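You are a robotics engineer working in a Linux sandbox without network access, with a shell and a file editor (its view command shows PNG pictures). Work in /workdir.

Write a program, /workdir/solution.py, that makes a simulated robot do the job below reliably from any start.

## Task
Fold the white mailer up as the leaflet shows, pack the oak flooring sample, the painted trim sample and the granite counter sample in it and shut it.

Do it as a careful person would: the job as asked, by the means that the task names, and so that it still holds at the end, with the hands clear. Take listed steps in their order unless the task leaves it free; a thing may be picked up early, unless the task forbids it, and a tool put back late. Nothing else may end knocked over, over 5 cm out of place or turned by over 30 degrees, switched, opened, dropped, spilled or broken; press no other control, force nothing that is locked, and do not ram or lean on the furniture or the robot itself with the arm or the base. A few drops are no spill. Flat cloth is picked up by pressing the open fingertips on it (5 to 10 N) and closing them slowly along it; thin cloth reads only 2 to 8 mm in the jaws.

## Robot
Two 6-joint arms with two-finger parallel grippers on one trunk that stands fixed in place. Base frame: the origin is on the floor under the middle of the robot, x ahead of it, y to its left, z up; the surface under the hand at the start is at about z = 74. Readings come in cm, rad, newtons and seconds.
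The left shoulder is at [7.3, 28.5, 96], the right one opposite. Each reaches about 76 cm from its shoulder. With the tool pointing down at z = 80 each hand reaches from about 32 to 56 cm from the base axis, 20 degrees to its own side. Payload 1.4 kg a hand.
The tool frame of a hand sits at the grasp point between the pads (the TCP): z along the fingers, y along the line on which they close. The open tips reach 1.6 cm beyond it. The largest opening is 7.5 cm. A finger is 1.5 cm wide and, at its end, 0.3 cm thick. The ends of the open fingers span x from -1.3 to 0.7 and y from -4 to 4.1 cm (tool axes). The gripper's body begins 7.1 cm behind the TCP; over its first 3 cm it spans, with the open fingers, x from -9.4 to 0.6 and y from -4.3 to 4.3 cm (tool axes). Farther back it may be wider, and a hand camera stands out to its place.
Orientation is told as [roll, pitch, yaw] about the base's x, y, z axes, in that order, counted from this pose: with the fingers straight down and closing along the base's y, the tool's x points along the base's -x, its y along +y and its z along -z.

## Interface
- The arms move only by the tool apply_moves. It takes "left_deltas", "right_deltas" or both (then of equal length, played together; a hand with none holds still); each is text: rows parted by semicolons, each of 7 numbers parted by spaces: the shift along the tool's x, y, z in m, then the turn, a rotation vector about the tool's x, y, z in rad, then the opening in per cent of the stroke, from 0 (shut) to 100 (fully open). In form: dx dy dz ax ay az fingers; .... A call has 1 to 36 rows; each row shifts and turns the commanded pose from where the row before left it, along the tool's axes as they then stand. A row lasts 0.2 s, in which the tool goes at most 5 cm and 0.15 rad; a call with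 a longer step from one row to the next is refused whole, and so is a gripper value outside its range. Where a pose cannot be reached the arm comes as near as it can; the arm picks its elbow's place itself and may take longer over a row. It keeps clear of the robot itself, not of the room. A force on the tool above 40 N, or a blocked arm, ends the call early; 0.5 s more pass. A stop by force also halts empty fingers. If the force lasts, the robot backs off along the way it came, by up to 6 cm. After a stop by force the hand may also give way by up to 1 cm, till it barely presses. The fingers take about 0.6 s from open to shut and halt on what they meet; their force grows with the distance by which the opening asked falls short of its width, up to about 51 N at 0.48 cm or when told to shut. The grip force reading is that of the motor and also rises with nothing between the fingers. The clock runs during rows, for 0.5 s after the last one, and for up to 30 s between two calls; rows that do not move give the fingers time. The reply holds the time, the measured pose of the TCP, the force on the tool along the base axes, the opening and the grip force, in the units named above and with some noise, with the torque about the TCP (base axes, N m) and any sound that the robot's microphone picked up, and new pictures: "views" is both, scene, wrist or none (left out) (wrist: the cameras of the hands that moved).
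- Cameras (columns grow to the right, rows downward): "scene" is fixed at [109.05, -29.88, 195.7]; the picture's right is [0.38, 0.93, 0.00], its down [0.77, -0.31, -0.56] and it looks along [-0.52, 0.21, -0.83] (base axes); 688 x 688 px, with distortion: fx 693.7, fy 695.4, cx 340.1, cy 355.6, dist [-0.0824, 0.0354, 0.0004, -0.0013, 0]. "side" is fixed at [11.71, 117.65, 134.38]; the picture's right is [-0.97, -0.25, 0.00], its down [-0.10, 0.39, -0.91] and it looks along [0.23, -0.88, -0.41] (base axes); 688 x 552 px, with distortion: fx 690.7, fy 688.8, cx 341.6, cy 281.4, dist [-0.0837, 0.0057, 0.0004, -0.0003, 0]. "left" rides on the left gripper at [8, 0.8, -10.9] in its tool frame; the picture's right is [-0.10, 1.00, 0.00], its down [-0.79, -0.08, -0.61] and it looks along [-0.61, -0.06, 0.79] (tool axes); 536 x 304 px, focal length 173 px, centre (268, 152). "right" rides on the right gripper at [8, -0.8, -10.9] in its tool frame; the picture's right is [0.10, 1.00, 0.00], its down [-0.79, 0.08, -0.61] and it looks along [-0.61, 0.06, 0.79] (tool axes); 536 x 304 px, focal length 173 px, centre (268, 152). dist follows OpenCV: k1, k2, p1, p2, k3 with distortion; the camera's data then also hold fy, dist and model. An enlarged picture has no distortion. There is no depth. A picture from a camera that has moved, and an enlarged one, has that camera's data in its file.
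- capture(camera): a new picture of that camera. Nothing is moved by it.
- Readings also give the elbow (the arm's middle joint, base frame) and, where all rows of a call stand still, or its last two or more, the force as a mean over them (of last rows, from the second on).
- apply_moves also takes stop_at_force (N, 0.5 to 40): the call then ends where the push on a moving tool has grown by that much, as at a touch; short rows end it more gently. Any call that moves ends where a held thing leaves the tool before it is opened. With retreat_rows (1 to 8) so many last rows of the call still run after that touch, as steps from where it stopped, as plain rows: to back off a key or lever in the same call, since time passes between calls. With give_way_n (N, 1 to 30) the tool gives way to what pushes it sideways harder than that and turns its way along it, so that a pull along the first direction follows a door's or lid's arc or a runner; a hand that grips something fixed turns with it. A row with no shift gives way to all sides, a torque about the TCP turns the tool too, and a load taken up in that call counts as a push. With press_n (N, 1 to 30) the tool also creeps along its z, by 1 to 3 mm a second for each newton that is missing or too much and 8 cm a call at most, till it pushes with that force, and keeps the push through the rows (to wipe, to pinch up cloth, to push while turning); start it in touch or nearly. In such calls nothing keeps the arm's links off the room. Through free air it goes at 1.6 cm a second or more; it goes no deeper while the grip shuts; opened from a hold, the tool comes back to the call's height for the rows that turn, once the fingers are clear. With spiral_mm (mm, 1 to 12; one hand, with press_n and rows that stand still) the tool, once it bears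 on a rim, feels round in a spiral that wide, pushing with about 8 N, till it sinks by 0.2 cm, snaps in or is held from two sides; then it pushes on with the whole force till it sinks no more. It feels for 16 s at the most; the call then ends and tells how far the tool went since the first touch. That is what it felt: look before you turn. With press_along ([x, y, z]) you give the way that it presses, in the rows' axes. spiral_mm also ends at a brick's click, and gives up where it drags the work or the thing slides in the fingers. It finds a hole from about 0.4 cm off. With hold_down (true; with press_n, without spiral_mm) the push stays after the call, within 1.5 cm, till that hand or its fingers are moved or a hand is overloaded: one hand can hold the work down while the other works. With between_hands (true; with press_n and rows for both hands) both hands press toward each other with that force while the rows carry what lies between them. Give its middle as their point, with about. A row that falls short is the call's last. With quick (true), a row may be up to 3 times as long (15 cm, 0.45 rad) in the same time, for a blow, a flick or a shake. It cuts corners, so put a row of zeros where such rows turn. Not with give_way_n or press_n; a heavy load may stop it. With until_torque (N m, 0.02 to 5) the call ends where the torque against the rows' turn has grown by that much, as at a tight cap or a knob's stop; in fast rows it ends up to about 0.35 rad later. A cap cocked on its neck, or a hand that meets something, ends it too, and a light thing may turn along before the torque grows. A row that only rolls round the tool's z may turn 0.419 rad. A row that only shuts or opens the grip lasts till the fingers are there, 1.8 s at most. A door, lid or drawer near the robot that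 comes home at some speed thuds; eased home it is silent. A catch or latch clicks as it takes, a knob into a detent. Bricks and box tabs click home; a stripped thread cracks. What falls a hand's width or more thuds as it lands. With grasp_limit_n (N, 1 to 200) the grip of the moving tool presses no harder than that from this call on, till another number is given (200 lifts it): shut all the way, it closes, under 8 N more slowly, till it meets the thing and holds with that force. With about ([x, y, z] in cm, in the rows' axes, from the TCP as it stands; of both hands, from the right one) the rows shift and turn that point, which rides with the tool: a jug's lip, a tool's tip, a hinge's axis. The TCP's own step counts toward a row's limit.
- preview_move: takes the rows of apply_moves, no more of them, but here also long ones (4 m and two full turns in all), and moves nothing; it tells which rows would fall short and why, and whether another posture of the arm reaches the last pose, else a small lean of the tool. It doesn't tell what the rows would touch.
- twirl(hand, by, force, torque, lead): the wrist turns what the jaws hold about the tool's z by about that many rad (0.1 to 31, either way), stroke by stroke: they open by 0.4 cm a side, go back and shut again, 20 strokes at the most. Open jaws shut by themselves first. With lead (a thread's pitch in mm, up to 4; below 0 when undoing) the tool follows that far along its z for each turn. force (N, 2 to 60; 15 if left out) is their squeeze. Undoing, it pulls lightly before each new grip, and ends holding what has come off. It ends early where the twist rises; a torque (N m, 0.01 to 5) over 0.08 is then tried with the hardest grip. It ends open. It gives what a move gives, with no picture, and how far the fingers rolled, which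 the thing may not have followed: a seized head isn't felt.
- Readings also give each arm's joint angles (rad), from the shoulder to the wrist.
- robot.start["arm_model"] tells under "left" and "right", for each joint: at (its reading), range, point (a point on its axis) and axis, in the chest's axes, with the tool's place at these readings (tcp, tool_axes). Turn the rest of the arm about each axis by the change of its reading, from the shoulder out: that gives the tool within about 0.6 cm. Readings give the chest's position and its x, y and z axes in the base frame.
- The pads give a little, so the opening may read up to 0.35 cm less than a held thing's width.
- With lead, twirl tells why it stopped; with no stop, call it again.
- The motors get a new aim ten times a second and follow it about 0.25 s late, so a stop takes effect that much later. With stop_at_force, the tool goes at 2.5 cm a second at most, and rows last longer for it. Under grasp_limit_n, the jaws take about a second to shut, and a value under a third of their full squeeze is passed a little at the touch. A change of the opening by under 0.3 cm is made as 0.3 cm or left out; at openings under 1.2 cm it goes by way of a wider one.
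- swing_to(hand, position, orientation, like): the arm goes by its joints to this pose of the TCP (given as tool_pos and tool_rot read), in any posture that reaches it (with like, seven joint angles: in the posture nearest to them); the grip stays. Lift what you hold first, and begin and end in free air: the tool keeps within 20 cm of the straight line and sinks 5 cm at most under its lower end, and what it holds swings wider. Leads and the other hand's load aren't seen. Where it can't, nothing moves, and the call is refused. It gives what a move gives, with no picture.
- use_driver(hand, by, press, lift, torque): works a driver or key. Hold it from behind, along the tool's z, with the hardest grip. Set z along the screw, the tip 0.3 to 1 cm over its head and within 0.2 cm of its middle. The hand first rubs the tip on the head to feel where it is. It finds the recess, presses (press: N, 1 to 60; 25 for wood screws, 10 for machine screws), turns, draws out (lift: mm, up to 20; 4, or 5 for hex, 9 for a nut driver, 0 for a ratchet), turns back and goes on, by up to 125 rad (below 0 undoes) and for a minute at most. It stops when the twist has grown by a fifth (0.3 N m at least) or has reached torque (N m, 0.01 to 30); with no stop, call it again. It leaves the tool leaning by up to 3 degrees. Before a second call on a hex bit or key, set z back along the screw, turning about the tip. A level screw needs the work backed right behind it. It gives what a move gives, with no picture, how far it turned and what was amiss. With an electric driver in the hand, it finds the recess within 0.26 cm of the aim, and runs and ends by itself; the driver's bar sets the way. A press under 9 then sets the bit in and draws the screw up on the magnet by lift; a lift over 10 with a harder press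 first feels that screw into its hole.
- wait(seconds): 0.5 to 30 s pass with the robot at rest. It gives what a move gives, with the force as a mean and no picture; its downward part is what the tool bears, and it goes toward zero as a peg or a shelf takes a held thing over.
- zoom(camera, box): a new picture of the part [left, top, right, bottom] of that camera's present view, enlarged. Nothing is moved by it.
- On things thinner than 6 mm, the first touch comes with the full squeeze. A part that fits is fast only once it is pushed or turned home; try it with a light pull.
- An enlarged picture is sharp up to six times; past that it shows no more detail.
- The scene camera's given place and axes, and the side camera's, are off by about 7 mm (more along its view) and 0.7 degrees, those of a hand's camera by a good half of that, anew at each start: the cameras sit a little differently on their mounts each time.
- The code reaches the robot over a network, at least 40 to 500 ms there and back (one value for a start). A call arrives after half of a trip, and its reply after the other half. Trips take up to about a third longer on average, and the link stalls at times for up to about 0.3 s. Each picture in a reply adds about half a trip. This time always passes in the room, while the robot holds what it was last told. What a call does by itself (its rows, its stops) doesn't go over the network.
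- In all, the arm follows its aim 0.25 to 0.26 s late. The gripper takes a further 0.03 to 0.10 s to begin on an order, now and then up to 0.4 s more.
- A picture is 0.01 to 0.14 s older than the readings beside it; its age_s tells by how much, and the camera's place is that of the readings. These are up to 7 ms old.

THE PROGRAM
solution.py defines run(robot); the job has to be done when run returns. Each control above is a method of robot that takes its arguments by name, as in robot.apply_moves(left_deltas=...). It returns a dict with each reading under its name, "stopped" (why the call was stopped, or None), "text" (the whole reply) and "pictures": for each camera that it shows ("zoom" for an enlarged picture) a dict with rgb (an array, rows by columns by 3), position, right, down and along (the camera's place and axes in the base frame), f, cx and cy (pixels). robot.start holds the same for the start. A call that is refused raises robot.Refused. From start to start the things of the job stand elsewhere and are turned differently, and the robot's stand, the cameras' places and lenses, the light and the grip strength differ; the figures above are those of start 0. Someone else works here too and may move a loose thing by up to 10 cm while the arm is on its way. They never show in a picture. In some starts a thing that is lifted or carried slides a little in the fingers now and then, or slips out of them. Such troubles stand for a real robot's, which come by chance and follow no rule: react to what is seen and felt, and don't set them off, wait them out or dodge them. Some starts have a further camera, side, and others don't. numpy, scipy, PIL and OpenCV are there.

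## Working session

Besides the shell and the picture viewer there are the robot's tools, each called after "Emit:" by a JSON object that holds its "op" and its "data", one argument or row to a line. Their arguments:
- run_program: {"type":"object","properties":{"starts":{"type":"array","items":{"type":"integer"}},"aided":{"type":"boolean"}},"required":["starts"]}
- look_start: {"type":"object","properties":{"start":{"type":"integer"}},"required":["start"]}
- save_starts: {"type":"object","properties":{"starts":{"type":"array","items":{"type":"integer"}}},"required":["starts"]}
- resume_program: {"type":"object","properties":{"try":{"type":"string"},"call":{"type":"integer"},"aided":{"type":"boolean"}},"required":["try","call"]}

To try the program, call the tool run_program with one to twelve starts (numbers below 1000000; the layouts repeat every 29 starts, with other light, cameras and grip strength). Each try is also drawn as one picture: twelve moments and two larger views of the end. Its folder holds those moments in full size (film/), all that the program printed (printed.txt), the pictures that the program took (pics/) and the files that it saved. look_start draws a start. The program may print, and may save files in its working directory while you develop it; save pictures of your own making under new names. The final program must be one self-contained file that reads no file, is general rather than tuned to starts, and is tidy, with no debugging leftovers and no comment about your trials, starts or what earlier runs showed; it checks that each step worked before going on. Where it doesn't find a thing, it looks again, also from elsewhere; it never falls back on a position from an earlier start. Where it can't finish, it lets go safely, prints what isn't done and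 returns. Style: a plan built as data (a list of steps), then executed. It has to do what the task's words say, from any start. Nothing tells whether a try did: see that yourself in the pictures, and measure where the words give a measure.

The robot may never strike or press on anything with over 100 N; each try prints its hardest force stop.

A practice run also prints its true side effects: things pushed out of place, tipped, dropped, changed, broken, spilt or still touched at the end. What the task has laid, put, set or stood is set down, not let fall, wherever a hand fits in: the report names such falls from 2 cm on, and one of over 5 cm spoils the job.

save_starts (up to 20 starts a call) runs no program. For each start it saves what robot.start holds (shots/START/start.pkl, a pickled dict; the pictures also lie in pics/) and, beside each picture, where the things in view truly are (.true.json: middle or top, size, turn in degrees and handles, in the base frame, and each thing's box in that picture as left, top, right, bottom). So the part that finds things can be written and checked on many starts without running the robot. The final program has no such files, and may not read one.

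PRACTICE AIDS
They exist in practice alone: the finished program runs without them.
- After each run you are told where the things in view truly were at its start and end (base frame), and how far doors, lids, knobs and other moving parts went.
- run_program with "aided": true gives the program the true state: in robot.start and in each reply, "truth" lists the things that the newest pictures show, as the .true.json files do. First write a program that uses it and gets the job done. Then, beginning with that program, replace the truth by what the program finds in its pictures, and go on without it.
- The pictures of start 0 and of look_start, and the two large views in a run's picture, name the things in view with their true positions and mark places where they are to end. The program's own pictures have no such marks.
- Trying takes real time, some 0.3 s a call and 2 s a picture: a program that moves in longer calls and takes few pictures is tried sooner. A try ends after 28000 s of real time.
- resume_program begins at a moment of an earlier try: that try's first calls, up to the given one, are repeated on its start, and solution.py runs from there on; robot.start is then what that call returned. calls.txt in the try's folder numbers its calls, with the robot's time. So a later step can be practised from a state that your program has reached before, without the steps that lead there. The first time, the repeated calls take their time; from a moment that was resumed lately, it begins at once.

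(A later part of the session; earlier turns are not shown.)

```bash
cd /workdir/dev; cat src/40_hands.py
```

```text
# ---------------------------------------------------------------- moves in the mailer's frame

def tool(heading=0, lean=0, bank=0):
    """A turn of the left tool: about the vertical, then fingers forward, then fingers toward its right."""
    return about(Z, heading) @ about(Y, -lean) @ about(X, -bank) @ DOWN


def moved(key, start, end):
    """The key as it lies once the mailer has gone from one place to another."""
    turn = about(Z, end[2] - start[2])
    return key._replace(position=vec(*end[:2], 0) + turn @ (key.position - vec(*start[:2], 0)), turn=turn @ key.turn)


def apart(place, other):
    return np.linalg.norm((place - other) * (1, 1, 0.25))


BEAM = corners(13, np.arange(-38, 39, 1.5), (85, 88.5, 92))
HAND_BOXES = np.array([((-2.5, -1, -0.4), (0.6, 1, 1.6)), ((-5, -1.5, -2.5), (0.6, 1.5, -0.4)),
                       ((-9.4, -2.1, -5.6), (0.6, 2.1, -3.5)), ((-9.4, -4.3, -7.8), (0.6, 4.3, -5.6)),
                       ((-8, -3.2, -27), (-1.2, 3.2, -7.8)), ((-2, -1.8, -13), (9.8, 1.8, -10.6))])


def clearance(key, points):
    """How near the hand at a key comes to any of the points."""
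    local = ((points - key.position) @ key.turn)[:, None]
    low, high = (HAND_BOXES[:, end] + way * key.gap / 2 * np.outer(np.arange(6) < 3, Y) for end, way in ((0, -1), (1, 1)))
    return np.linalg.norm(np.maximum(0, np.maximum(low - local, local - high)), axis=2).min(initial=99)


BASE = np.zeros(3)
LOOKOUTS = (((35, 36, 25), 0, 10), ((30, 14, 24), 0, 0), ((26, 42, 24), 30, 0), ((22, 47, 22), 55, 0), ((36, 22, 26), 0, 22))
LETTING_GO = {"front wall": (3, (0, 3, 6)), "back ear": (3, (-1, 0, 6)), "side": (3, (-2, 0, 8)),
              "lid": (3, (0, 11, 3)), "wing": (5, (0, 11, 2))}


class Hands:
    """The moves that the steps are made of."""

    def __init__(self, robot):
        self.rig = Rig(robot)
        self.arms, self.eyes = self.rig.arms, Eyes(self.rig)
        self.holds, self.attempt = {}, 0

    def frame(self, side, place=None):
        """The matrix and origin that take the mailer's frame, mirrored for the right side, to the base."""
        x, y, heading = self.eyes.place if place is None else place
        return about(Z, heading) @ np.diag([1, side, 1]), vec(x, y, TABLE)

    def key(self, side, at, turn, gap=0, finger=0, push=(0, 0, 0), pace=3, place=None):
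        """The key with the fingertips' middle (or the pad of finger +1 or -1) at a point."""
        axes, origin = self.frame(side, place)
        position = origin + axes @ (vec(*at) - turn @ (FINGERTIP + finger * gap / 2 * Y))
        return Key(position, axes @ turn @ np.diag([1, side, 1]), gap, axes @ vec(*push), pace)

    def tip(self, side, finger=0):
        """Where the fingertips have got to."""
        arm, (axes, origin) = self.arms[side], self.frame(side)
        position, turn = arm.pose()
        return axes.T @ (position + turn @ (FINGERTIP + side * finger * arm.gap / 2 * Y) - origin)

    def ease(self, side, *keys):
        """The least room that the keys leave to the joints' limits and the robot's beam; below 0 where there is none."""
        return min(min(10 * self.arms[side].solve(key.position, key.turn)[1] - 0.7, clearance(key, BEAM) - 4.3) for key in keys)

    def expect(self, side, **creases):
        for name, (angle, spread) in creases.items():
            self.eyes.expect(sided(side, name.replace("_", " ")), angle, spread)

    def look(self, side=None, **creases):
        """Looks, with the creases just worked at about (angle, spread). A mailer that is held can't have gone astray."""
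        self.expect(side, **creases)
        require(self.eyes.look() or self.holds, "the mailer is not to be seen")

    def move(self, side, *keys, **options):
        self.rig.move({side: keys}, **options)

    def route(self, side, key, height):
        """Keys that go up to the height, swing over and come down to the key."""
        arm = self.arms[side]
        start, end = (k._replace(position=vec(*k.position[:2], max(k.position[2], TABLE + height + 1.6)),
                                 push=np.zeros(3), pace=4) for k in (arm.key, key))
        return [arm.key._replace(push=np.zeros(3))] * 2 * bool(arm.key.push.any()) + [start] + arm.swing(start, end) + [key]

    def travel(self, keys, height=9):
        """Brings the hands to keys in free air."""
        self.release(*keys)
        paths = {side: self.route(side, key, height) for side, key in keys.items()}
        if len(paths) == 2:
            shifts = [key.position[1] - self.arms[side].key.position[1] for side, key in keys.items()]
            behind = RIGHT if sum(shifts) > 0 else LEFT
            paths[behind] = [self.arms[behind].key] * int(min(6, abs(sum(shifts)) / 4)) + paths[behind]
        self.rig.move(paths)
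        for side in keys:
            self.rig.settle(side)

    def reach(self, keys, height=9):
        """Travels to keys by the mailer and looks; follows it if it has been moved meanwhile."""
        before = self.eyes.place
        self.travel(keys, height)
        self.look()
        if apart(before, self.eyes.place) > 2:
            self.travel({side: moved(key, before, self.eyes.place) for side, key in keys.items()}, height)
            self.look()

    def rest_key(self, side):
        x, y, _ = self.eyes.place
        return self.key(side, (-11, 37, 16), tool(-10, 10), FULL_GAP, place=(max(x, 38), y, 0))

    def rest(self, height):
        self.travel({side: self.rest_key(side) for side in SIDES}, height)

    def survey(self, *names):
        """Looks over the table from one place after another for the mailer and these samples; gives those not found."""
        self.eyes.tables = []
        for number, (at, heading, lean) in enumerate(LOOKOUTS):
            self.travel({side: self.key(side, at, tool(heading, lean), FULL_GAP, place=BASE) for side in SIDES})
            missing = [] if self.eyes.survey() else ["mailer"]
            if number:
                missing += [name for name in names if not self.eyes.find(name, self.eyes.tables, vec(20, 0), 72)]
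                if not missing:
                    break
        return missing

    def locate(self, *names):
        missing = self.survey(*names)
        require(not missing, "no sight of the " + " and the ".join(missing))

    def let_go(self, side, gap, away):
        """Eases off where the hand stands, opens it and takes it away."""
        arm = self.arms[side]
        key = Key(*arm.pose(), arm.key.gap, np.zeros(3), 3, arm.key.lever)
        self.move(side, key, key._replace(gap=gap), key._replace(gap=gap), key._replace(gap=gap, position=key.position + away))

    def release(self, *sides):
        for side in sides:
            if side in self.holds:
                gap, away = LETTING_GO[self.holds.pop(side)]
                self.let_go(side, gap, self.frame(side)[0] @ away)

    def holding(self, side, part):
        return self.holds.get(side) == part and self.arms[side].gap > 0.12

    def note_hold(self, side, part, least, most):
        require(least < self.arms[side].gap < most, "the %s is not in the jaws" % part)
        self.holds[side] = part

    def carry(self, sides, place):
        """Takes the mailer to a place with the hands that grip it."""
        start = self.eyes.place
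        self.rig.move({side: [moved(self.arms[side].key, start, on)._replace(push=-3 * Z, pace=1.2)
                              for on in np.linspace(start, place, 5)[1:]] for side in sides})
        self.eyes.expect_at(place)
        self.look()

    def press_keys(self, side, at, turn, force):
        """The keys above a point of the flat card, on it and pressing on it."""
        return (self.key(side, (*at, 2.5), turn), self.key(side, (*at, CARD), turn, pace=0.8),
                self.key(side, (*at, CARD), turn, push=-force * Z))

    def arrive(self, side, key, height=9, hold=((4, 6), tool(-10, 5, 15), 20)):
        """Brings one hand to a key in free air, and the other down on the blank's floor unless it is there already."""
        other, (above, _, pressing) = self.arms[-side].key, self.press_keys(-side, *hold)
        if other.push.any() and np.linalg.norm(other.position - pressing.position) < 1.2:
            self.reach({side: key}, height)
        else:
            before = self.eyes.place
            self.reach({side: key, -side: above}, height)
            require(apart(before, self.eyes.place) < 2.5, "the blank has been moved")
            self.move(-side, *self.press_keys(-side, *hold)[1:])

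    def lift_edge(self, side, hinge, width):
        """Presses a pad against a side flap's edge and swings it upright, while the other hand holds the blank.

        A short first stroke leaves the edge a little off the table, where the pad gets a sure purchase on it.
        """
        def key(at, **more):
            return self.key(side, at, turn, 5.5, 1, **more)

        def preload():
            return [key(edge, push=-share * press * Y - 3.5 * Z, pace=0.8) for share in (0, 0.5, 1)]

        def swung(angle, load=1):
            ray, onward = vec(0, cos(angle), sin(angle)), vec(0, -sin(angle), cos(angle))
            push = np.interp(angle, (0, 10), (-1, 1.5)) * onward - np.interp(angle, (20, 60), (press, 3)) * ray
            return key(edge - width * Y + np.interp(angle, (70, 105), (width, width - 1)) * ray, push=load * push, pace=5)

        edge, press, turn = vec(*hinge, 0) + width * Y, 7.5, tool(0, 0, (11, 8, 14, 11, 6, 17)[self.attempt % 6])
        self.arrive(side, key(edge + 1.4 * Y + 2.6 * Z))
        self.move(side, key(edge + 1.4 * Y - 0.2 * Z, pace=1.4), key(edge + 1.4 * Y, push=-3 * Z), *preload())
        edge = self.tip(side, 1) - max(0, (self.tip(side, 1) - edge)[1] - 0.3) * Y
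        self.move(side, *map(swung, (0, 5, 10, 16, 22)), swung(22, 0), key(edge + Y + Z), key(edge + Y),
                  key(edge + Y, push=-3 * Z), *preload(), *map(swung, (0, 7, 16, 32, 46, 61, 75, 90, 90, 90, 90)),
                  swung(90, 0), key(edge - width * Y + vec(0, 1.5, 14), pace=2))

    def crease(self, side, hinge, flat, normal, radius, turn, start, end, dwell, force, overlap=0):
        """Keys that push a flap round its hinge with the shut fingers, keep it there and let it come back.

        While the flap is too low for the tips to get under it, its edge lies `overlap` up the fingers.
        """
        def key(angle, push, pace=1.4):
            ray, onward = cos(angle) * flat + sin(angle) * normal, cos(angle) * normal - sin(angle) * flat
            at = hinge + radius * ray - 0.6 * onward
            if overlap and turn[:, 2] @ onward < 0:
                at = at + overlap * (ray + turn[:, 2])
            return self.key(side, at, turn, push=push * onward, pace=pace)

        keys = [key(angle, force) for angle in np.linspace(start, end, 2 + int((end - start) / 20))]
        return keys + keys[-1:] * round(dwell / 0.2) + [key(end - 20, 0), key(end - 40, 0)]
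```

```bash
cd /workdir; grep -n "" runs/045_start108/log.txt | sed -n '/roll the left/,$p' | cut -c1-260 | head -80; cat dev/cl.py | head -40
```

```text
52:== roll the left side over and lock it call 168 t253
53:  L34 c172 t256 reach<raise_side q0.83 [39.1  0.1 -0.5] d [-0.3  0.6  0.5]
54:  L35 c176 t265 raise_side<lock_side q0.84 [39.2 -0.1 -0.4] d [-0.2  0.6  0.6] low=24(21)
55:  L36 c180 t269 raise_side<lock_side q0.76 [39.1 -0.3 -0.2] d [-0.3  0.5  0.8] low=91(90) lwt=32(42) liw=25(15)
56:  L37 c184 t275 lock_side q0.85 [39.  -0.5  0.1] d [-0.4  0.5  0.1] lwt=27(99) liw=100(24)
57:     call 185 stopped in row 3 (left hand): the held thing left the tool; the commanded pose is now the measured one
58:     call 187 every row is in reach
59:     call 188 stopped in row 1 (left hand): the force on the tool passed its limit at 40 N (the readings are from after the stop); the commanded pose is now the measured one
60:  TROUBLE stopped in row 1 (left hand): the force on the tool passed its limit at 40 N (the readings are from after the stop); the commanded pose is now the measured one @ lock_side>seat_side>move>move call 188 | l tip [1.8 8.9 2.5] gap 0.84 F [ 0.3  1.3 -0
61:  L38 c192 t283 back_off q0.82 [39.2 -0.6  0.2] d [-0.5  0.7  0.2] lwt=50(79) liw=116(100)
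62:== roll the left side over and lock it attempt 1 call 192 t283
63:  L39 c196 t290 reach<raise_side q0.85 [39.  -0.5  0.2] d [-0.7  0.7  0.2]
64:  L40 c201 t296 raise_side<lock_side q0.85 [39.1 -0.6  0.3] d [-0.6  0.6  0.3] liw=135(99)
65:     call 202 heard: click, click
66:  L41 c205 t299 lock_side q0.86 [39.1 -0.7  0.6] d [-0.6  0.7  0.6] lwt=27(80) liw=100(99)
67:     call 207 every row is in reach
68:  TROUBLE the tabs do not click home @ lock_side>seat_side call 231 | l tip [1.9 9.  2.1] gap 2.41 F [-1.4  1.1  4.7] | r tip [2.8 8.8 3.9] gap 0.20 F [ 0.7 -0.8  0.2]
69:  L42 c235 t360 back_off q0.76 [39.2 -0.2 -1.1] d [-0.5  0.8  0.9] lfe=83(90) lwt=59(93) liw=100(86)
70:== roll the left side over and lock it attempt 2 call 235 t360
71:  L43 c239 t367 reach<raise_side q0.81 [39.2 -0.1 -1.2] d [-0.5  0.9  0.8]
72:  L44 c244 t373 raise_side<lock_side q0.83 [39.2 -0.2 -1.3] d [-0.5  0.7  0.7] liw=118(86)
73:  L45 c248 t377 lock_side q0.87 [39.2 -0.4 -0.4] d [-0.4  0.8  0.6] lwt=26(93) liw=100(86)
74:     call 250 every row is in reach
75:  TROUBLE the tabs do not click home @ lock_side>seat_side call 274 | l tip [1.9 8.7 2.2] gap 2.44 F [-3.  -0.1  8.3] | r tip [3.  9.1 4. ] gap 0.20 F [-0.8 -0.6  0.5]
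76:  L46 c278 t438 back_off q0.81 [39.5 -0.2 -2.2] d [-0.5  0.9  0.8] lbe=98(90) lwt=53(94) liw=124(86)
77:== roll the left side over and lock it attempt 3 call 278 t438
78:  L47 c282 t445 reach<raise_side q0.87 [39.5 -0.2 -2.3] d [-0.5  0.9  0.7]
79:  L48 c287 t451 raise_side<lock_side q0.87 [39.5 -0.2 -2.4] d [-0.5  0.9  0.6] liw=141(86)
80:  L49 c291 t455 lock_side q0.80 [39.4 -0.5 -1.9] d [-0.5  0.7  0.1] lwt=27(94) liw=100(86) riw=23
81:     call 293 every row is in reach
82:  TROUBLE the tabs do not click home @ lock_side>seat_side call 317 | l tip [1.8 9.1 2.1] gap 2.44 F [ 0.3 -0.8  2.6] | r tip [2.9 8.8 3.9] gap 0.20 F [ 0.1 -0.1  0.6]
83:== let go call 317 t514
84:END t521 calls 320
"""cl.py RUN from to [keys]: per call readings and truth"""
from lv import *
rec,looks=load(sys.argv[1]); keys=sys.argv[4:]
np.set_printoptions(precision=1)
for n in range(int(sys.argv[2]),int(sys.argv[3])+1):
    name,kw,r=rec[n]
    if 't' not in r: continue
    T={t['name'].replace('white mailer ',''):t for t in r.get('truth') or []}
    o=[]
    for k in keys:
        for m,t in T.items():
            if m.startswith(k): o.append('%s=%s'%(k,t['now'] if 'now' in t else '%s y%s%s'%(t['centre'],t['yaw'],' tilt%s'%t['tilt'] if t.get('tilt') else ''))); break
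    print(n,'t%.0f'%r['t'],*['%s[%d] %s g%.2f F%s'%(h[0],kw[h+'_deltas'].count(';')+1,np.array(r[h+'_tool_pos']),r[h+'_gripper_width'],np.array(r[h+'_force'])) for h in('left','right') if h+'_deltas' in kw],*o)
```

View /workdir/runs/045_start108/film.png

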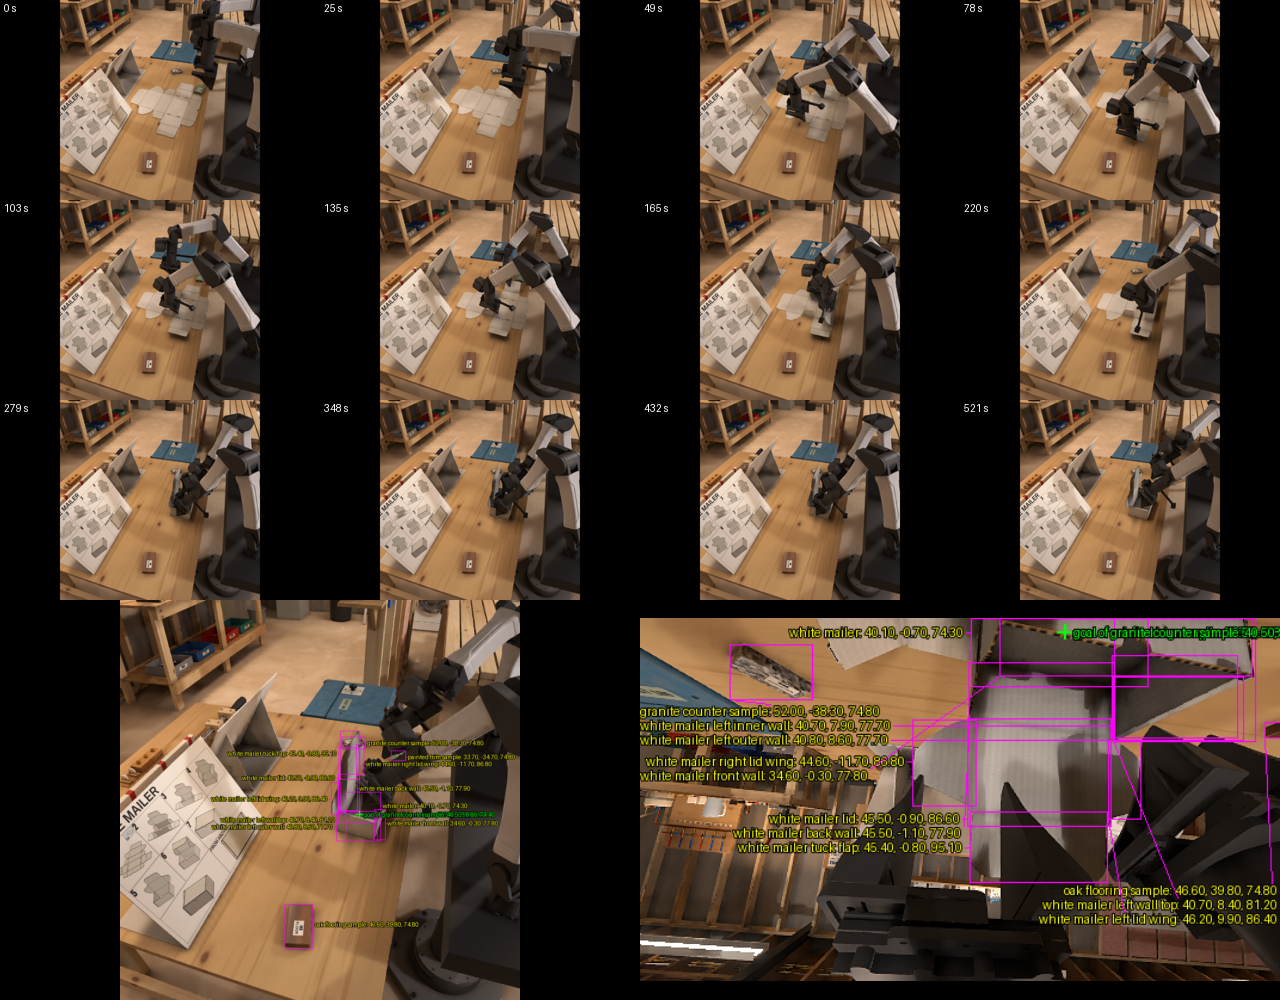

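```bash
cd /workdir/dev; python3 cl.py 045_start108 176 210 "left wall top" "left inner" "left outer" | cut -c1-220; echo; python3 cl.py 045_start102 200 216 "left wall top" "left inner" "right wall top" "right inner"| cut -c1-220; grep -n "call 210" ../runs/045_start102/log.txt | cut -c1-330
```

```text
177 t269 l[15] [39.8  8.5 83. ] g6.50 F[ 0.4  0.5 -1.3] left wall top=42.5 left inner=14.8 left outer=90.3
181 t275 l[8] [40.3  5.9 80.5] g4.41 F[-2.4  3.8  2.4] left wall top=99.1 left inner=23.7 left outer=90.3
185 t278 l[3] [40.6  6.9 77.7] g2.64 F[-0.2  0.1 -0.4] left wall top=87.2 left inner=75.8 left outer=89.0
186 t279 l[1] [39.8  7.2 77.2] g2.64 F[ 0.8 -1.7  0. ] r[1] [41.  -9.7 78.8] g0.20 F[-1.6  1.2  8.7] left wall top=89.0 left inner=76.2 left outer=89.2
188 t280 l[7] [39.9  7.3 77.5] g0.84 F[ 0.3  1.3 -0.6] left wall top=72.5 left inner=107.7 left outer=89.9
189 t283 l[7] [36.3  7.6 85.4] g3.33 F[ 4.3 -2.6 -1.6] left wall top=79.0 left inner=100.4 left outer=89.7
193 t290 l[23] [40.5 22.6 79.3] g0.00 F[1.4 0.8 0.8] left outer=89.7
197 t292 l[4] [40.1 18.3 77.4] g0.00 F[1.3 2.3 3. ] left inner=99.3 left outer=89.7
198 t296 l[15] [39.2  7.6 83.2] g6.50 F[0.6 0.5 1.6] left wall top=80.2 left inner=99.1 left outer=89.7
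202 t299 l[8] [39.4  5.6 80.1] g4.44 F[-1.4  2.5  0.4] left wall top=80.3 left inner=99.0 left outer=89.7
206 t302 l[3] [39.6  7.1 77.1] g2.55 F[-2.4  2.4  5. ] left wall top=83.7 left inner=95.7 left outer=89.7
208 t304 l[7] [39.7  7.3 77.1] g0.87 F[-1.4  1.3  3.6] left wall top=85.8 left inner=94.7 left outer=90.3
209 t307 l[12] [39.1  7.5 76.2] g0.93 F[ 0.6 -0.1 27.4] left wall top=91.0 left inner=89.4 left outer=90.0
210 t309 l[4] [39.2  7.4 76.3] g1.45 F[-0.6  0.  27. ] left wall top=91.1 left inner=88.3 left outer=90.3

203 t313 l[8] [40.8  3.  81.8] g4.20 F[-2.1  5.   2.5] left wall top=78.1 left inner=46.3
207 t316 l[3] [41.2  4.  79.1] g2.55 F[0.  0.5 6.1] left wall top=98.8 left inner=61.7 right wall top=11.2
209 t318 l[7] [41.3  4.1 79.1] g1.94 F[-5.5  4.6 10.9] left wall top=82.0 left inner=84.6
210 t321 l[12] [41.7  3.9 78.8] g2.05 F[0.6 0.2 0.3] left wall top=81.4 left inner=87.0 right wall top=11.2
211 t323 l[7] [37.4  4.4 85.5] g4.52 F[ 1.2 -1.4 -2. ] left wall top=56.1 left inner=50.3 right wall top=11.2
215 t330 l[23] [39.5 20.8 78.2] g0.08 F[ 0.7 -0.6  0.1] left wall top=51.9 right wall top=11.2 right inner=34.8
64:     call 210 stopped in row 7 (left hand): the force on the tool passed its limit at 40 N (the readings are from after the stop); the commanded pose is now the measured one
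65:  TROUBLE stopped in row 7 (left hand): the force on the tool passed its limit at 40 N (the readings are from after the stop); the commanded pose is now the measured one @ lock_side>seat_side>move>move call 210 | l tip [3.1 8.4 2.7] gap 2.05 F [0.6 0.2 0.3] | r tip [3.6 9.2 4.6] gap 0.21 F [ 0.4 -0.2 -0.2]
```

```bash
cd /workdir; grep -n "" runs/045_start91/log.txt | sed -n '/stand the front/,$p' | cut -c1-300 | head -80
```

```text
32:== stand the front wall up call 83 t120
33:  L18 c87 t124 reach<arrive q0.89 [ 34.2 -10.2  -0.3] d [ 0.2 -0.5 -1.3]
34:  L19 c94 t142 crease_front_wall<stand_front_wall q0.85 [ 35.  -10.   -0.3] d [ 0.2 -0.5 -1.3] fw=22(22) riw=32(25)
35:  L20 c98 t148 reach<arrive q0.89 [34.9 -9.9 -0.6] d [ 0.1 -0.4 -1.6]
36:  L21 c110 t170 stand_front_wall q0.89 [ 34.9 -10.   -0.7] d [ 0.1 -0.6 -1.7] fw=95(95) lfe=-41(-41) rfe=-39(-41)
37:== fold the right front ear in call 110 t170
38:  L22 c115 t179 reach<fold_front_ear q0.88 [ 34.9 -10.   -0.8] d [ 0.1 -0.6 -1.8]
39:  L23 c119 t188 fold_front_ear q0.85 [ 34.9 -10.   -0.7] d [ 0.1 -0.6 -1.7] rfe=89(89)
40:== fold the left front ear in call 119 t188
41:  L24 c123 t191 reach<hold_front_wall q0.88 [ 34.8 -10.   -0.7] d [ 0.  -0.6 -1.7]
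42:  L25 c129 t200 reach<fold_front_ear q0.87 [ 34.8 -10.   -1. ] d [-0.  -0.5 -1. ]
43:  L26 c133 t208 fold_front_ear q0.83 [ 34.7 -10.   -1.1] d [-0.1 -0.5 -1.1] lfe=91(89)
44:== raise the back wall call 133 t208
45:  L27 c137 t213 reach<take_back_ear q0.84 [ 34.8 -10.1  -1.2] d [ 0.  -0.6 -1.2]
46:  L28 c142 t220 swing_back_wall<raise_back_wall q0.81 [ 34.8 -10.1  -1.1] d [ 0.1 -0.6 -1.1] bw=47(47)
47:  L29 c147 t228 reach<take_back_ear q0.87 [ 34.8 -10.1  -1. ] d [ 0.1 -0.6 -1. ]
48:  L30 c152 t234 carry<raise_back_wall q0.85 [38.6 -6.2  1.3] d [ 0.2 -0.7 -1.7] lbe=96(87)
49:  L31 c158 t242 swing_back_wall<raise_back_wall q0.84 [38.8 -6.2  2.4] d [ 0.2 -0.9 -1.6] bw=92(92)
50:== roll the left side over and lock it call 158 t242
51:  L32 c162 t246 reach<raise_side q0.85 [38.8 -6.2  2.5] d [ 0.2 -0.9 -1.5]
52:  L33 c166 t254 raise_side<lock_side q0.86 [38.8 -6.2  2.7] d [ 0.2 -0.9 -1.3] low=23(24)
53:  L34 c170 t259 raise_side<lock_side q0.86 [ 38.8 -10.9   8.8] d [ 0.  -0.8 -1.2] low=64(65) liw=-6(-6) rbe=92(109)
54:     call 171 left hand out of reach, approached as far as the arm can: row 8 (row 8: the arm would meet the other arm; short by 0.2 cm and 0.07 rad)
55:  TROUBLE the left hand fell short @ lock_side>move>move call 171 | l tip [-0.3 14.9  2.9] gap 5.38 F [-9.  17.3  5.8] | r tip [ 3.3 11.6  5.1] gap 0.32 F [  8.1 -18.    5.1]
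56:  L35 c175 t266 back_off q0.76 [ 36.4 -10.2  22.9] d [ 0.1 -0.8 -1.1] low=65(73) liw=-7(8) rbe=93(117)
57:== roll the left side over and lock it attempt 1 call 175 t266
58:     call 176 left hand out of reach, approached as far as the arm can: row 16 (row 16: the arm would meet the robot's body; short by 0.5 cm and 0.0 rad)
59:  TROUBLE the left hand fell short @ lock_side>raise_side>reach>travel>move call 176 | l tip [ 0.7 21.9  7.3] gap 0.00 F [ 1.3 -1.8 -0.5] | r tip [3.5 7.7 4.3] gap 0.22 F [-0.4 -1.9  8.6]
60:  L36 c180 t274 back_off q0.72 [ 36.4 -10.2  23.2] d [ 0.2 -0.9 -0.8] lwt=9(13) liw=-7(2)
61:== roll the left side over and lock it attempt 2 call 180 t274
62:     call 181 left hand out of reach, approached as far as the arm can: row 9 (row 9: the arm would meet the robot's body; short by 0.7 cm and 0.0 rad)
63:  TROUBLE the left hand fell short @ lock_side>raise_side>reach>travel>move call 181 | l tip [ 0.8 21.9  7.4] gap 0.00 F [0.  0.3 0.3] | r tip [3.4 7.8 4.3] gap 0.22 F [ 1.2 -2.3  7.1]
64:  L37 c185 t280 back_off q0.73 [ 36.4 -10.2  23.3] d [ 0.2 -0.9 -1.7]
65:== roll the left side over and lock it attempt 3 call 185 t280
66:     call 186 left hand out of reach, approached as far as the arm can: row 9 (row 9: the arm would meet the robot's body; short by 0.9 cm and 0.0 rad)
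67:  TROUBLE the left hand fell short @ lock_side>raise_side>reach>travel>move call 186 | l tip [ 0.6 22.   7.6] gap 0.00 F [1.1 1.3 2.4] | r tip [3.4 7.8 4.3] gap 0.22 F [ 0.1 -2.6  7.6]
68:== let go call 186 t284
69:END t291 calls 189
```

View /workdir/runs/045_start91/film.png

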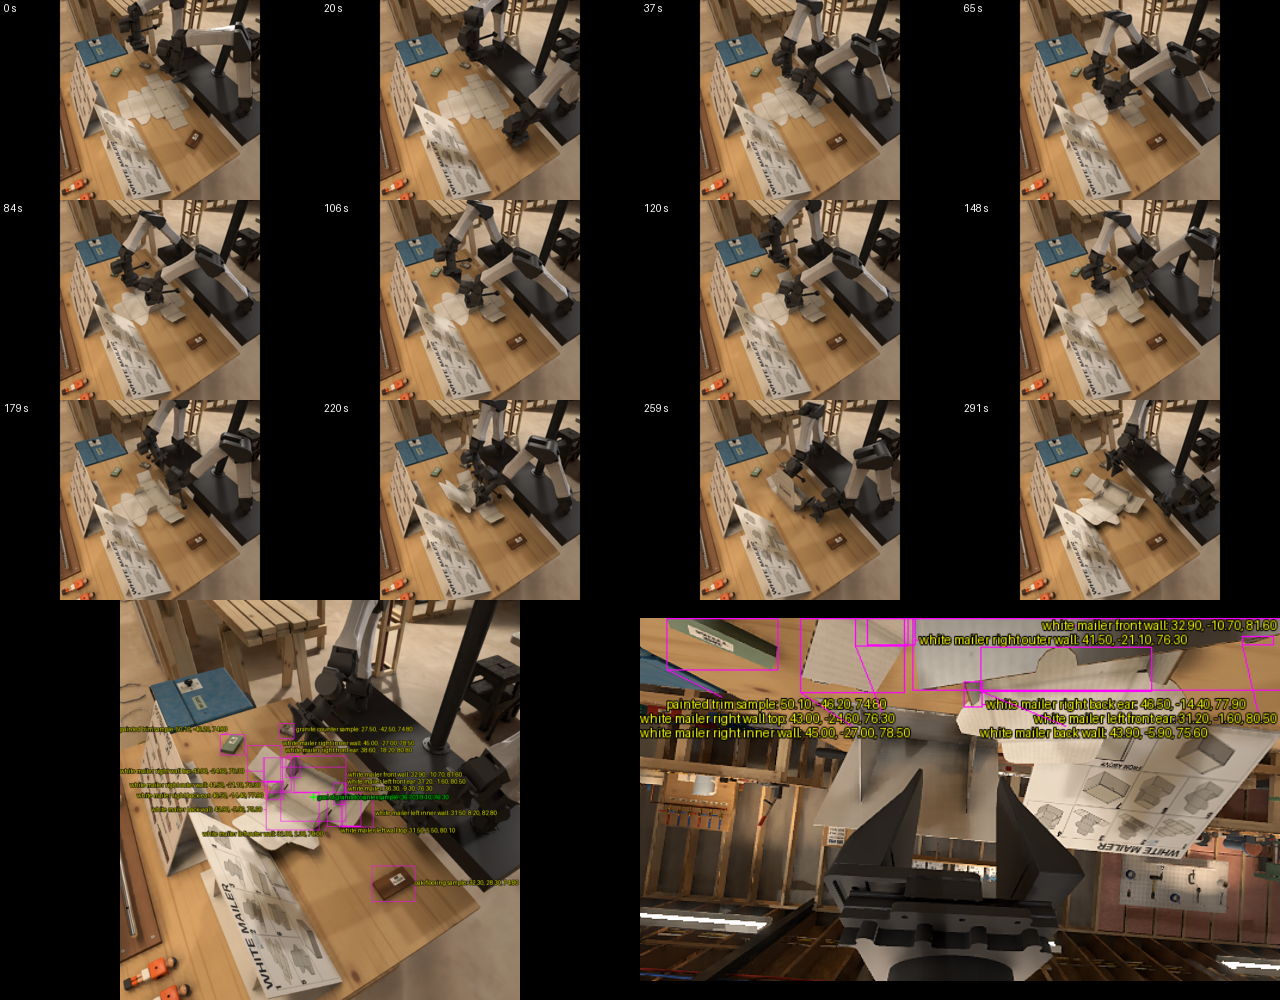

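```bash
cd /workdir/dev; python3 cl.py 045_start91 152 172 "left wall top" "left inner" "left outer" "left front ear" "left back ear" "front wall" "back wall" | cut -c1-300; echo; grep -h "raise_side<lock_side" ../runs/04[35]_start*/log.txt | cut -c1-150 | awk '{$1="";$2="";$3="";$4="";print}' | grep "low=" | head -70
```

```text
153 t238 l[7] [43.5  4.5 84.9] g3.01 F[ 3.3 -2.2 -1.2] left outer=0.0 left front ear=89.0 left back ear=86.7 back wall=45.2
154 t240 l[9] [38.1 20.  86.7] g0.00 F[-2.9 -2.   0.4] left wall top=11.9 left inner=19.9 front wall=90.1 back wall=45.2
155 t242 r[8] [ 40.5 -13.4  79.3] g0.22 F[-0.2 -0.5  9.3] left inner=19.9 front wall=90.1 back wall=91.7
159 t246 l[8] [37.1 21.2 77.9] g0.00 F[-0.2  0.5  1.6] left wall top=11.9 left inner=19.9 front wall=90.1 back wall=91.7
163 t254 l[32] [37.8 13.8 75.5] g0.00 F[-0.8  0.4  2.4] left wall top=11.4 left inner=17.6 left outer=23.9 left front ear=89.0 left back ear=88.2 back wall=91.8
167 t259 l[15] [36.7  6.  78.4] g6.37 F[-6.5 13.4  1. ] left wall top=8.1 left inner=-5.8 left outer=64.8 left front ear=88.9 left back ear=89.0 back wall=92.6
171 t264 l[10] [35.1  4.8 77.3] g5.38 F[-9.  17.3  5.8] left wall top=24.9 left inner=17.5 left outer=46.6 left back ear=88.9 front wall=90.1 back wall=92.5
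172 t266 l[8] [32.   5.5 85.1] g6.18 F[ 1.1 -1.2 -1.7] left wall top=18.7 left inner=8.5 left outer=73.1 left front ear=88.6 left back ear=88.9 back wall=88.3

    q0.84 [37.7 0.2 -0.3] d [-0.7 -0.1 -0.3] low=25(23)
    q0.80 [37.7 0.2 -0.5] d [-0.8 -0.1 -0.5] low=80(90) lwt=12(22) liw=7(36)
    q0.88 [38.9 -0.1 -0.6] d [0.1 0.4 0.4] low=23(22) riw=32(31)
    q0.81 [38.8 -0.2 -0.7] d [0. 0.3 0.3] low=91(90) lwt=16(20) liw=41(39)
    q0.86 [37.8 -0.1 0.1] d [-0.4 0.5 -0.9] low=26(23)
    q0.73 [37.8 -0.1 0.1] d [-0.4 0.5 -0.9] low=74(90) lwt=12(22) liw=29(36)
    q0.85 [37.6 0.4 -3.1] d [ 0.7 0.5 -0.1] low=23(22) lwt=27(26)
    q0.80 [37.6 0.2 -2.9] d [0.7 0.4 0.1] low=92(90) lwt=35(42) liw=18(12)
    q0.87 [37.8 -0.2 0.3] d [-0.3 -0.9 -1.7] low=24(22) lwt=16(13) riw=28(21)
    q0.69 [37.8 -0.2 0.1] d [-0.4 -0.9 -1.9] low=76(90) liw=26(34)
    q0.89 [37. -5.1 2. ] d [ 1.3 -0.2 -1. ] low=25(24) lwt=16(14) rwt=22(14) riw=21
    q0.84 [36.9 -5.2 2.8] d [ 1.3 -0.2 -1.2] low=91(89) lwt=26(26) liw=30(32)
    q0.88 [37.6 -0.3 0.8] d [-0.9 -0.3 -1.2] low=23(22)
    q0.83 [37.5 -0.4 0.7] d [-1. -0.4 -1.3] lfe=83(90) low=91(90) lwt=19(18) liw=39(40)
    q0.83 [37.1 -0.1 -0.4] d [-0.8 -0.2 -1.4] low=24(23)
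    q0.79 [37.4 -0.3 -0.2] d [-0.5 -0.4 -1.2] low=90(90) lwt=26(22) liw=31(36)
    q0.79 [38.1 -0.3 0.2] d [-0.7 0.6 0.2] low=20(21) lwt=24(25)
    q0.67 [38. -0.4 0.4] d [-0.8 0.6 0.4] low=92(89) lwt=31(42) liw=24(17)
    q0.88 [37.3 -0.3 1.3] d [-0.4 -0.2 -0.7] low=24(24)
    q0.77 [37.3 -0.3 1.2] d [-0.4 -0.2 -0.8] lfe=83(90) low=91(90) lwt=18(19) liw=38(39)
    q0.88 [37.3 -0.3 0.5] d [-0.1 0.8 1.5] low=24(22)
    q0.75 [37.3 -0.4 0.1] d [-0.1 0.7 1.1] low=77(90) lwt=23(36) liw=26(19)
    q0.87 [38.9 -0. 0.3] d [ 0.4 0.2 -0.7] low=26(23)
    q0.80 [38.8 -0.3 0.3] d [ 0.2 -0.1 -0.7] lfe=84(90) low=91(90) lwt=22(20) liw=35(38)
    q0.82 [39.5 0.1 0.5] d [-0.3 -0.5 -1.5] low=24(23)
    q0.72 [39.5 0.1 0.5] d [-0.3 -0.5 -1.5] low=78(90) lwt=26(24) liw=56(36)
    q0.83 [39.2 -1.7 0.1] d [-0.9 1.1 1.1] low=26(22) rfe=92(87)
    q0.76 [39.1 -1.8 0.3] d [-1. 1. 1.3] lfe=81(90) low=79(90) lwt=13(26) liw=19(31)
    q0.87 [38.9 -2. 2. ] d [-1.2 1. 1. ] fw=85 low=80(79) lwt=60(52) liw=75(48)
    q0.73 [39.7 0.3 -0.7] d [-0.1 0. -0.7] low=23(23)
    q0.66 [39.8 0.4 -0.9] d [-0. 0.1 -0.9] low=78(90) liw=23(38)
    q0.83 [38.9 -0.1 0. ] d [-0.4 -0.5 -2. ] low=23(23) lwt=18(12)
    q0.69 [38.9 -0.2 0.4] d [-0.4 -0.5 -1.6] low=79(90) lwt=31(24) liw=48(34)
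    q0.89 [40.3 -0.1 -0. ] d [ 0.4 -0.5 -1. ] low=22(21) lwt=25(25)
    q0.78 [40.2 -0.2 0.2] d [ 0.3 -0.6 -0.8] low=92(90) lwt=35(43) liw=20(14)
    q0.85 [40.2 0.3 0.2] d [0.1 0.7 0.2] low=24(22)
    q0.77 [40.1 0.2 0.4] d [-0. 0.7 0.4] low=91(90) lwt=29(40) liw=26(16) rwt=24(24)
    q0.84 [39.2 -0.1 -0.4] d [-0.2 0.6 0.6] low=24(21)
    q0.76 [39.1 -0.3 -0.2] d [-0.3 0.5 0.8] low=91(90) lwt=32(42) liw=25(15)
    q0.86 [38.7 -5. -0.3] d [ 1.1 -0.1 -0.3] low=24(23)
    q0.80 [38.7 -5.1 -0.5] d [ 1.1 -0.2 -0.5] low=90(90) lwt=24(20) liw=33(39)
    q0.79 [38.7 -6.1 1.2] d [ 0.9 -0.3 -0.8] low=24(23) lwt=16(15) riw=32
    q0.83 [38.8 -6.1 1.2] d [ 1. -0.4 -0.8] low=91(90) lwt=26(26) liw=32(34)
    q0.86 [38.8 -6.2 2.7] d [ 0.2 -0.9 -1.3] low=23(24)
    q0.86 [ 38.8 -10.9 8.8] d [ 0. -0.8 -1.2] low=64(65) liw=-6(-6) rbe=92(109)
```

```bash
cd /workdir/dev; python3 lv.py 045_start91 33 34; cat lv.py | head -50
```

```text
"""lv.py RUN L# [L#...] : draws recorded looks"""
from vlib import *
def load(run): return pickle.load(open('/workdir/runs/%s/rec.pkl'%run,'rb'))
class Stub:
    def __init__(s,**k): s.__dict__.update(k)
def eyes_of(L):
    E=Eyes.__new__(Eyes); E.state,E.covariance=L['prior'][0].copy(),L['prior'][1].copy(); arms={}
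    for s,(q,g) in L['arms'].items(): a=Arm.__new__(Arm); a.side,a.base,a.joints,a.gap=s,vec(6,30*s,96),q,g; a.key=Key(0,0,0 if 4.8<g<5.5 else g,0,0); arms[s]=a
    E.rig=Stub(arms=arms); E.views=[View(dict(rgb=cv2.imdecode(j,1),f=f,cx=c[0],cy=c[1]),p,ax,part,err) for j,f,c,p,ax,part,err in L['views']]; E.hide_arms(); return E
def truth_at(rec,n):
    A={}; P=None
    for _,_,r in rec[:n+1]:
        for t in r.get('truth') or []:
            m=t['name']
            if m=='white mailer': P=vec(*t['centre'][:2],wrapped(t['yaw']+90))
            elif 'now' in t and m.startswith('white mailer'): A[m[13:].replace('lid wing','wing').replace('tuck flap','tuck')]=t['now']
    return P,vec(*[A.get(c,0) for c in CREASES])
if __name__=='__main__':
    ims=[]; run=None
    for a in sys.argv[1:]:
        if '_' in a: run=a; rec,looks=load(run); continue
        L=looks[int(a)]; ims+=draw(eyes_of(L).views,L['state'],run[4:]+' L'+a)
    sheet(ims)
```

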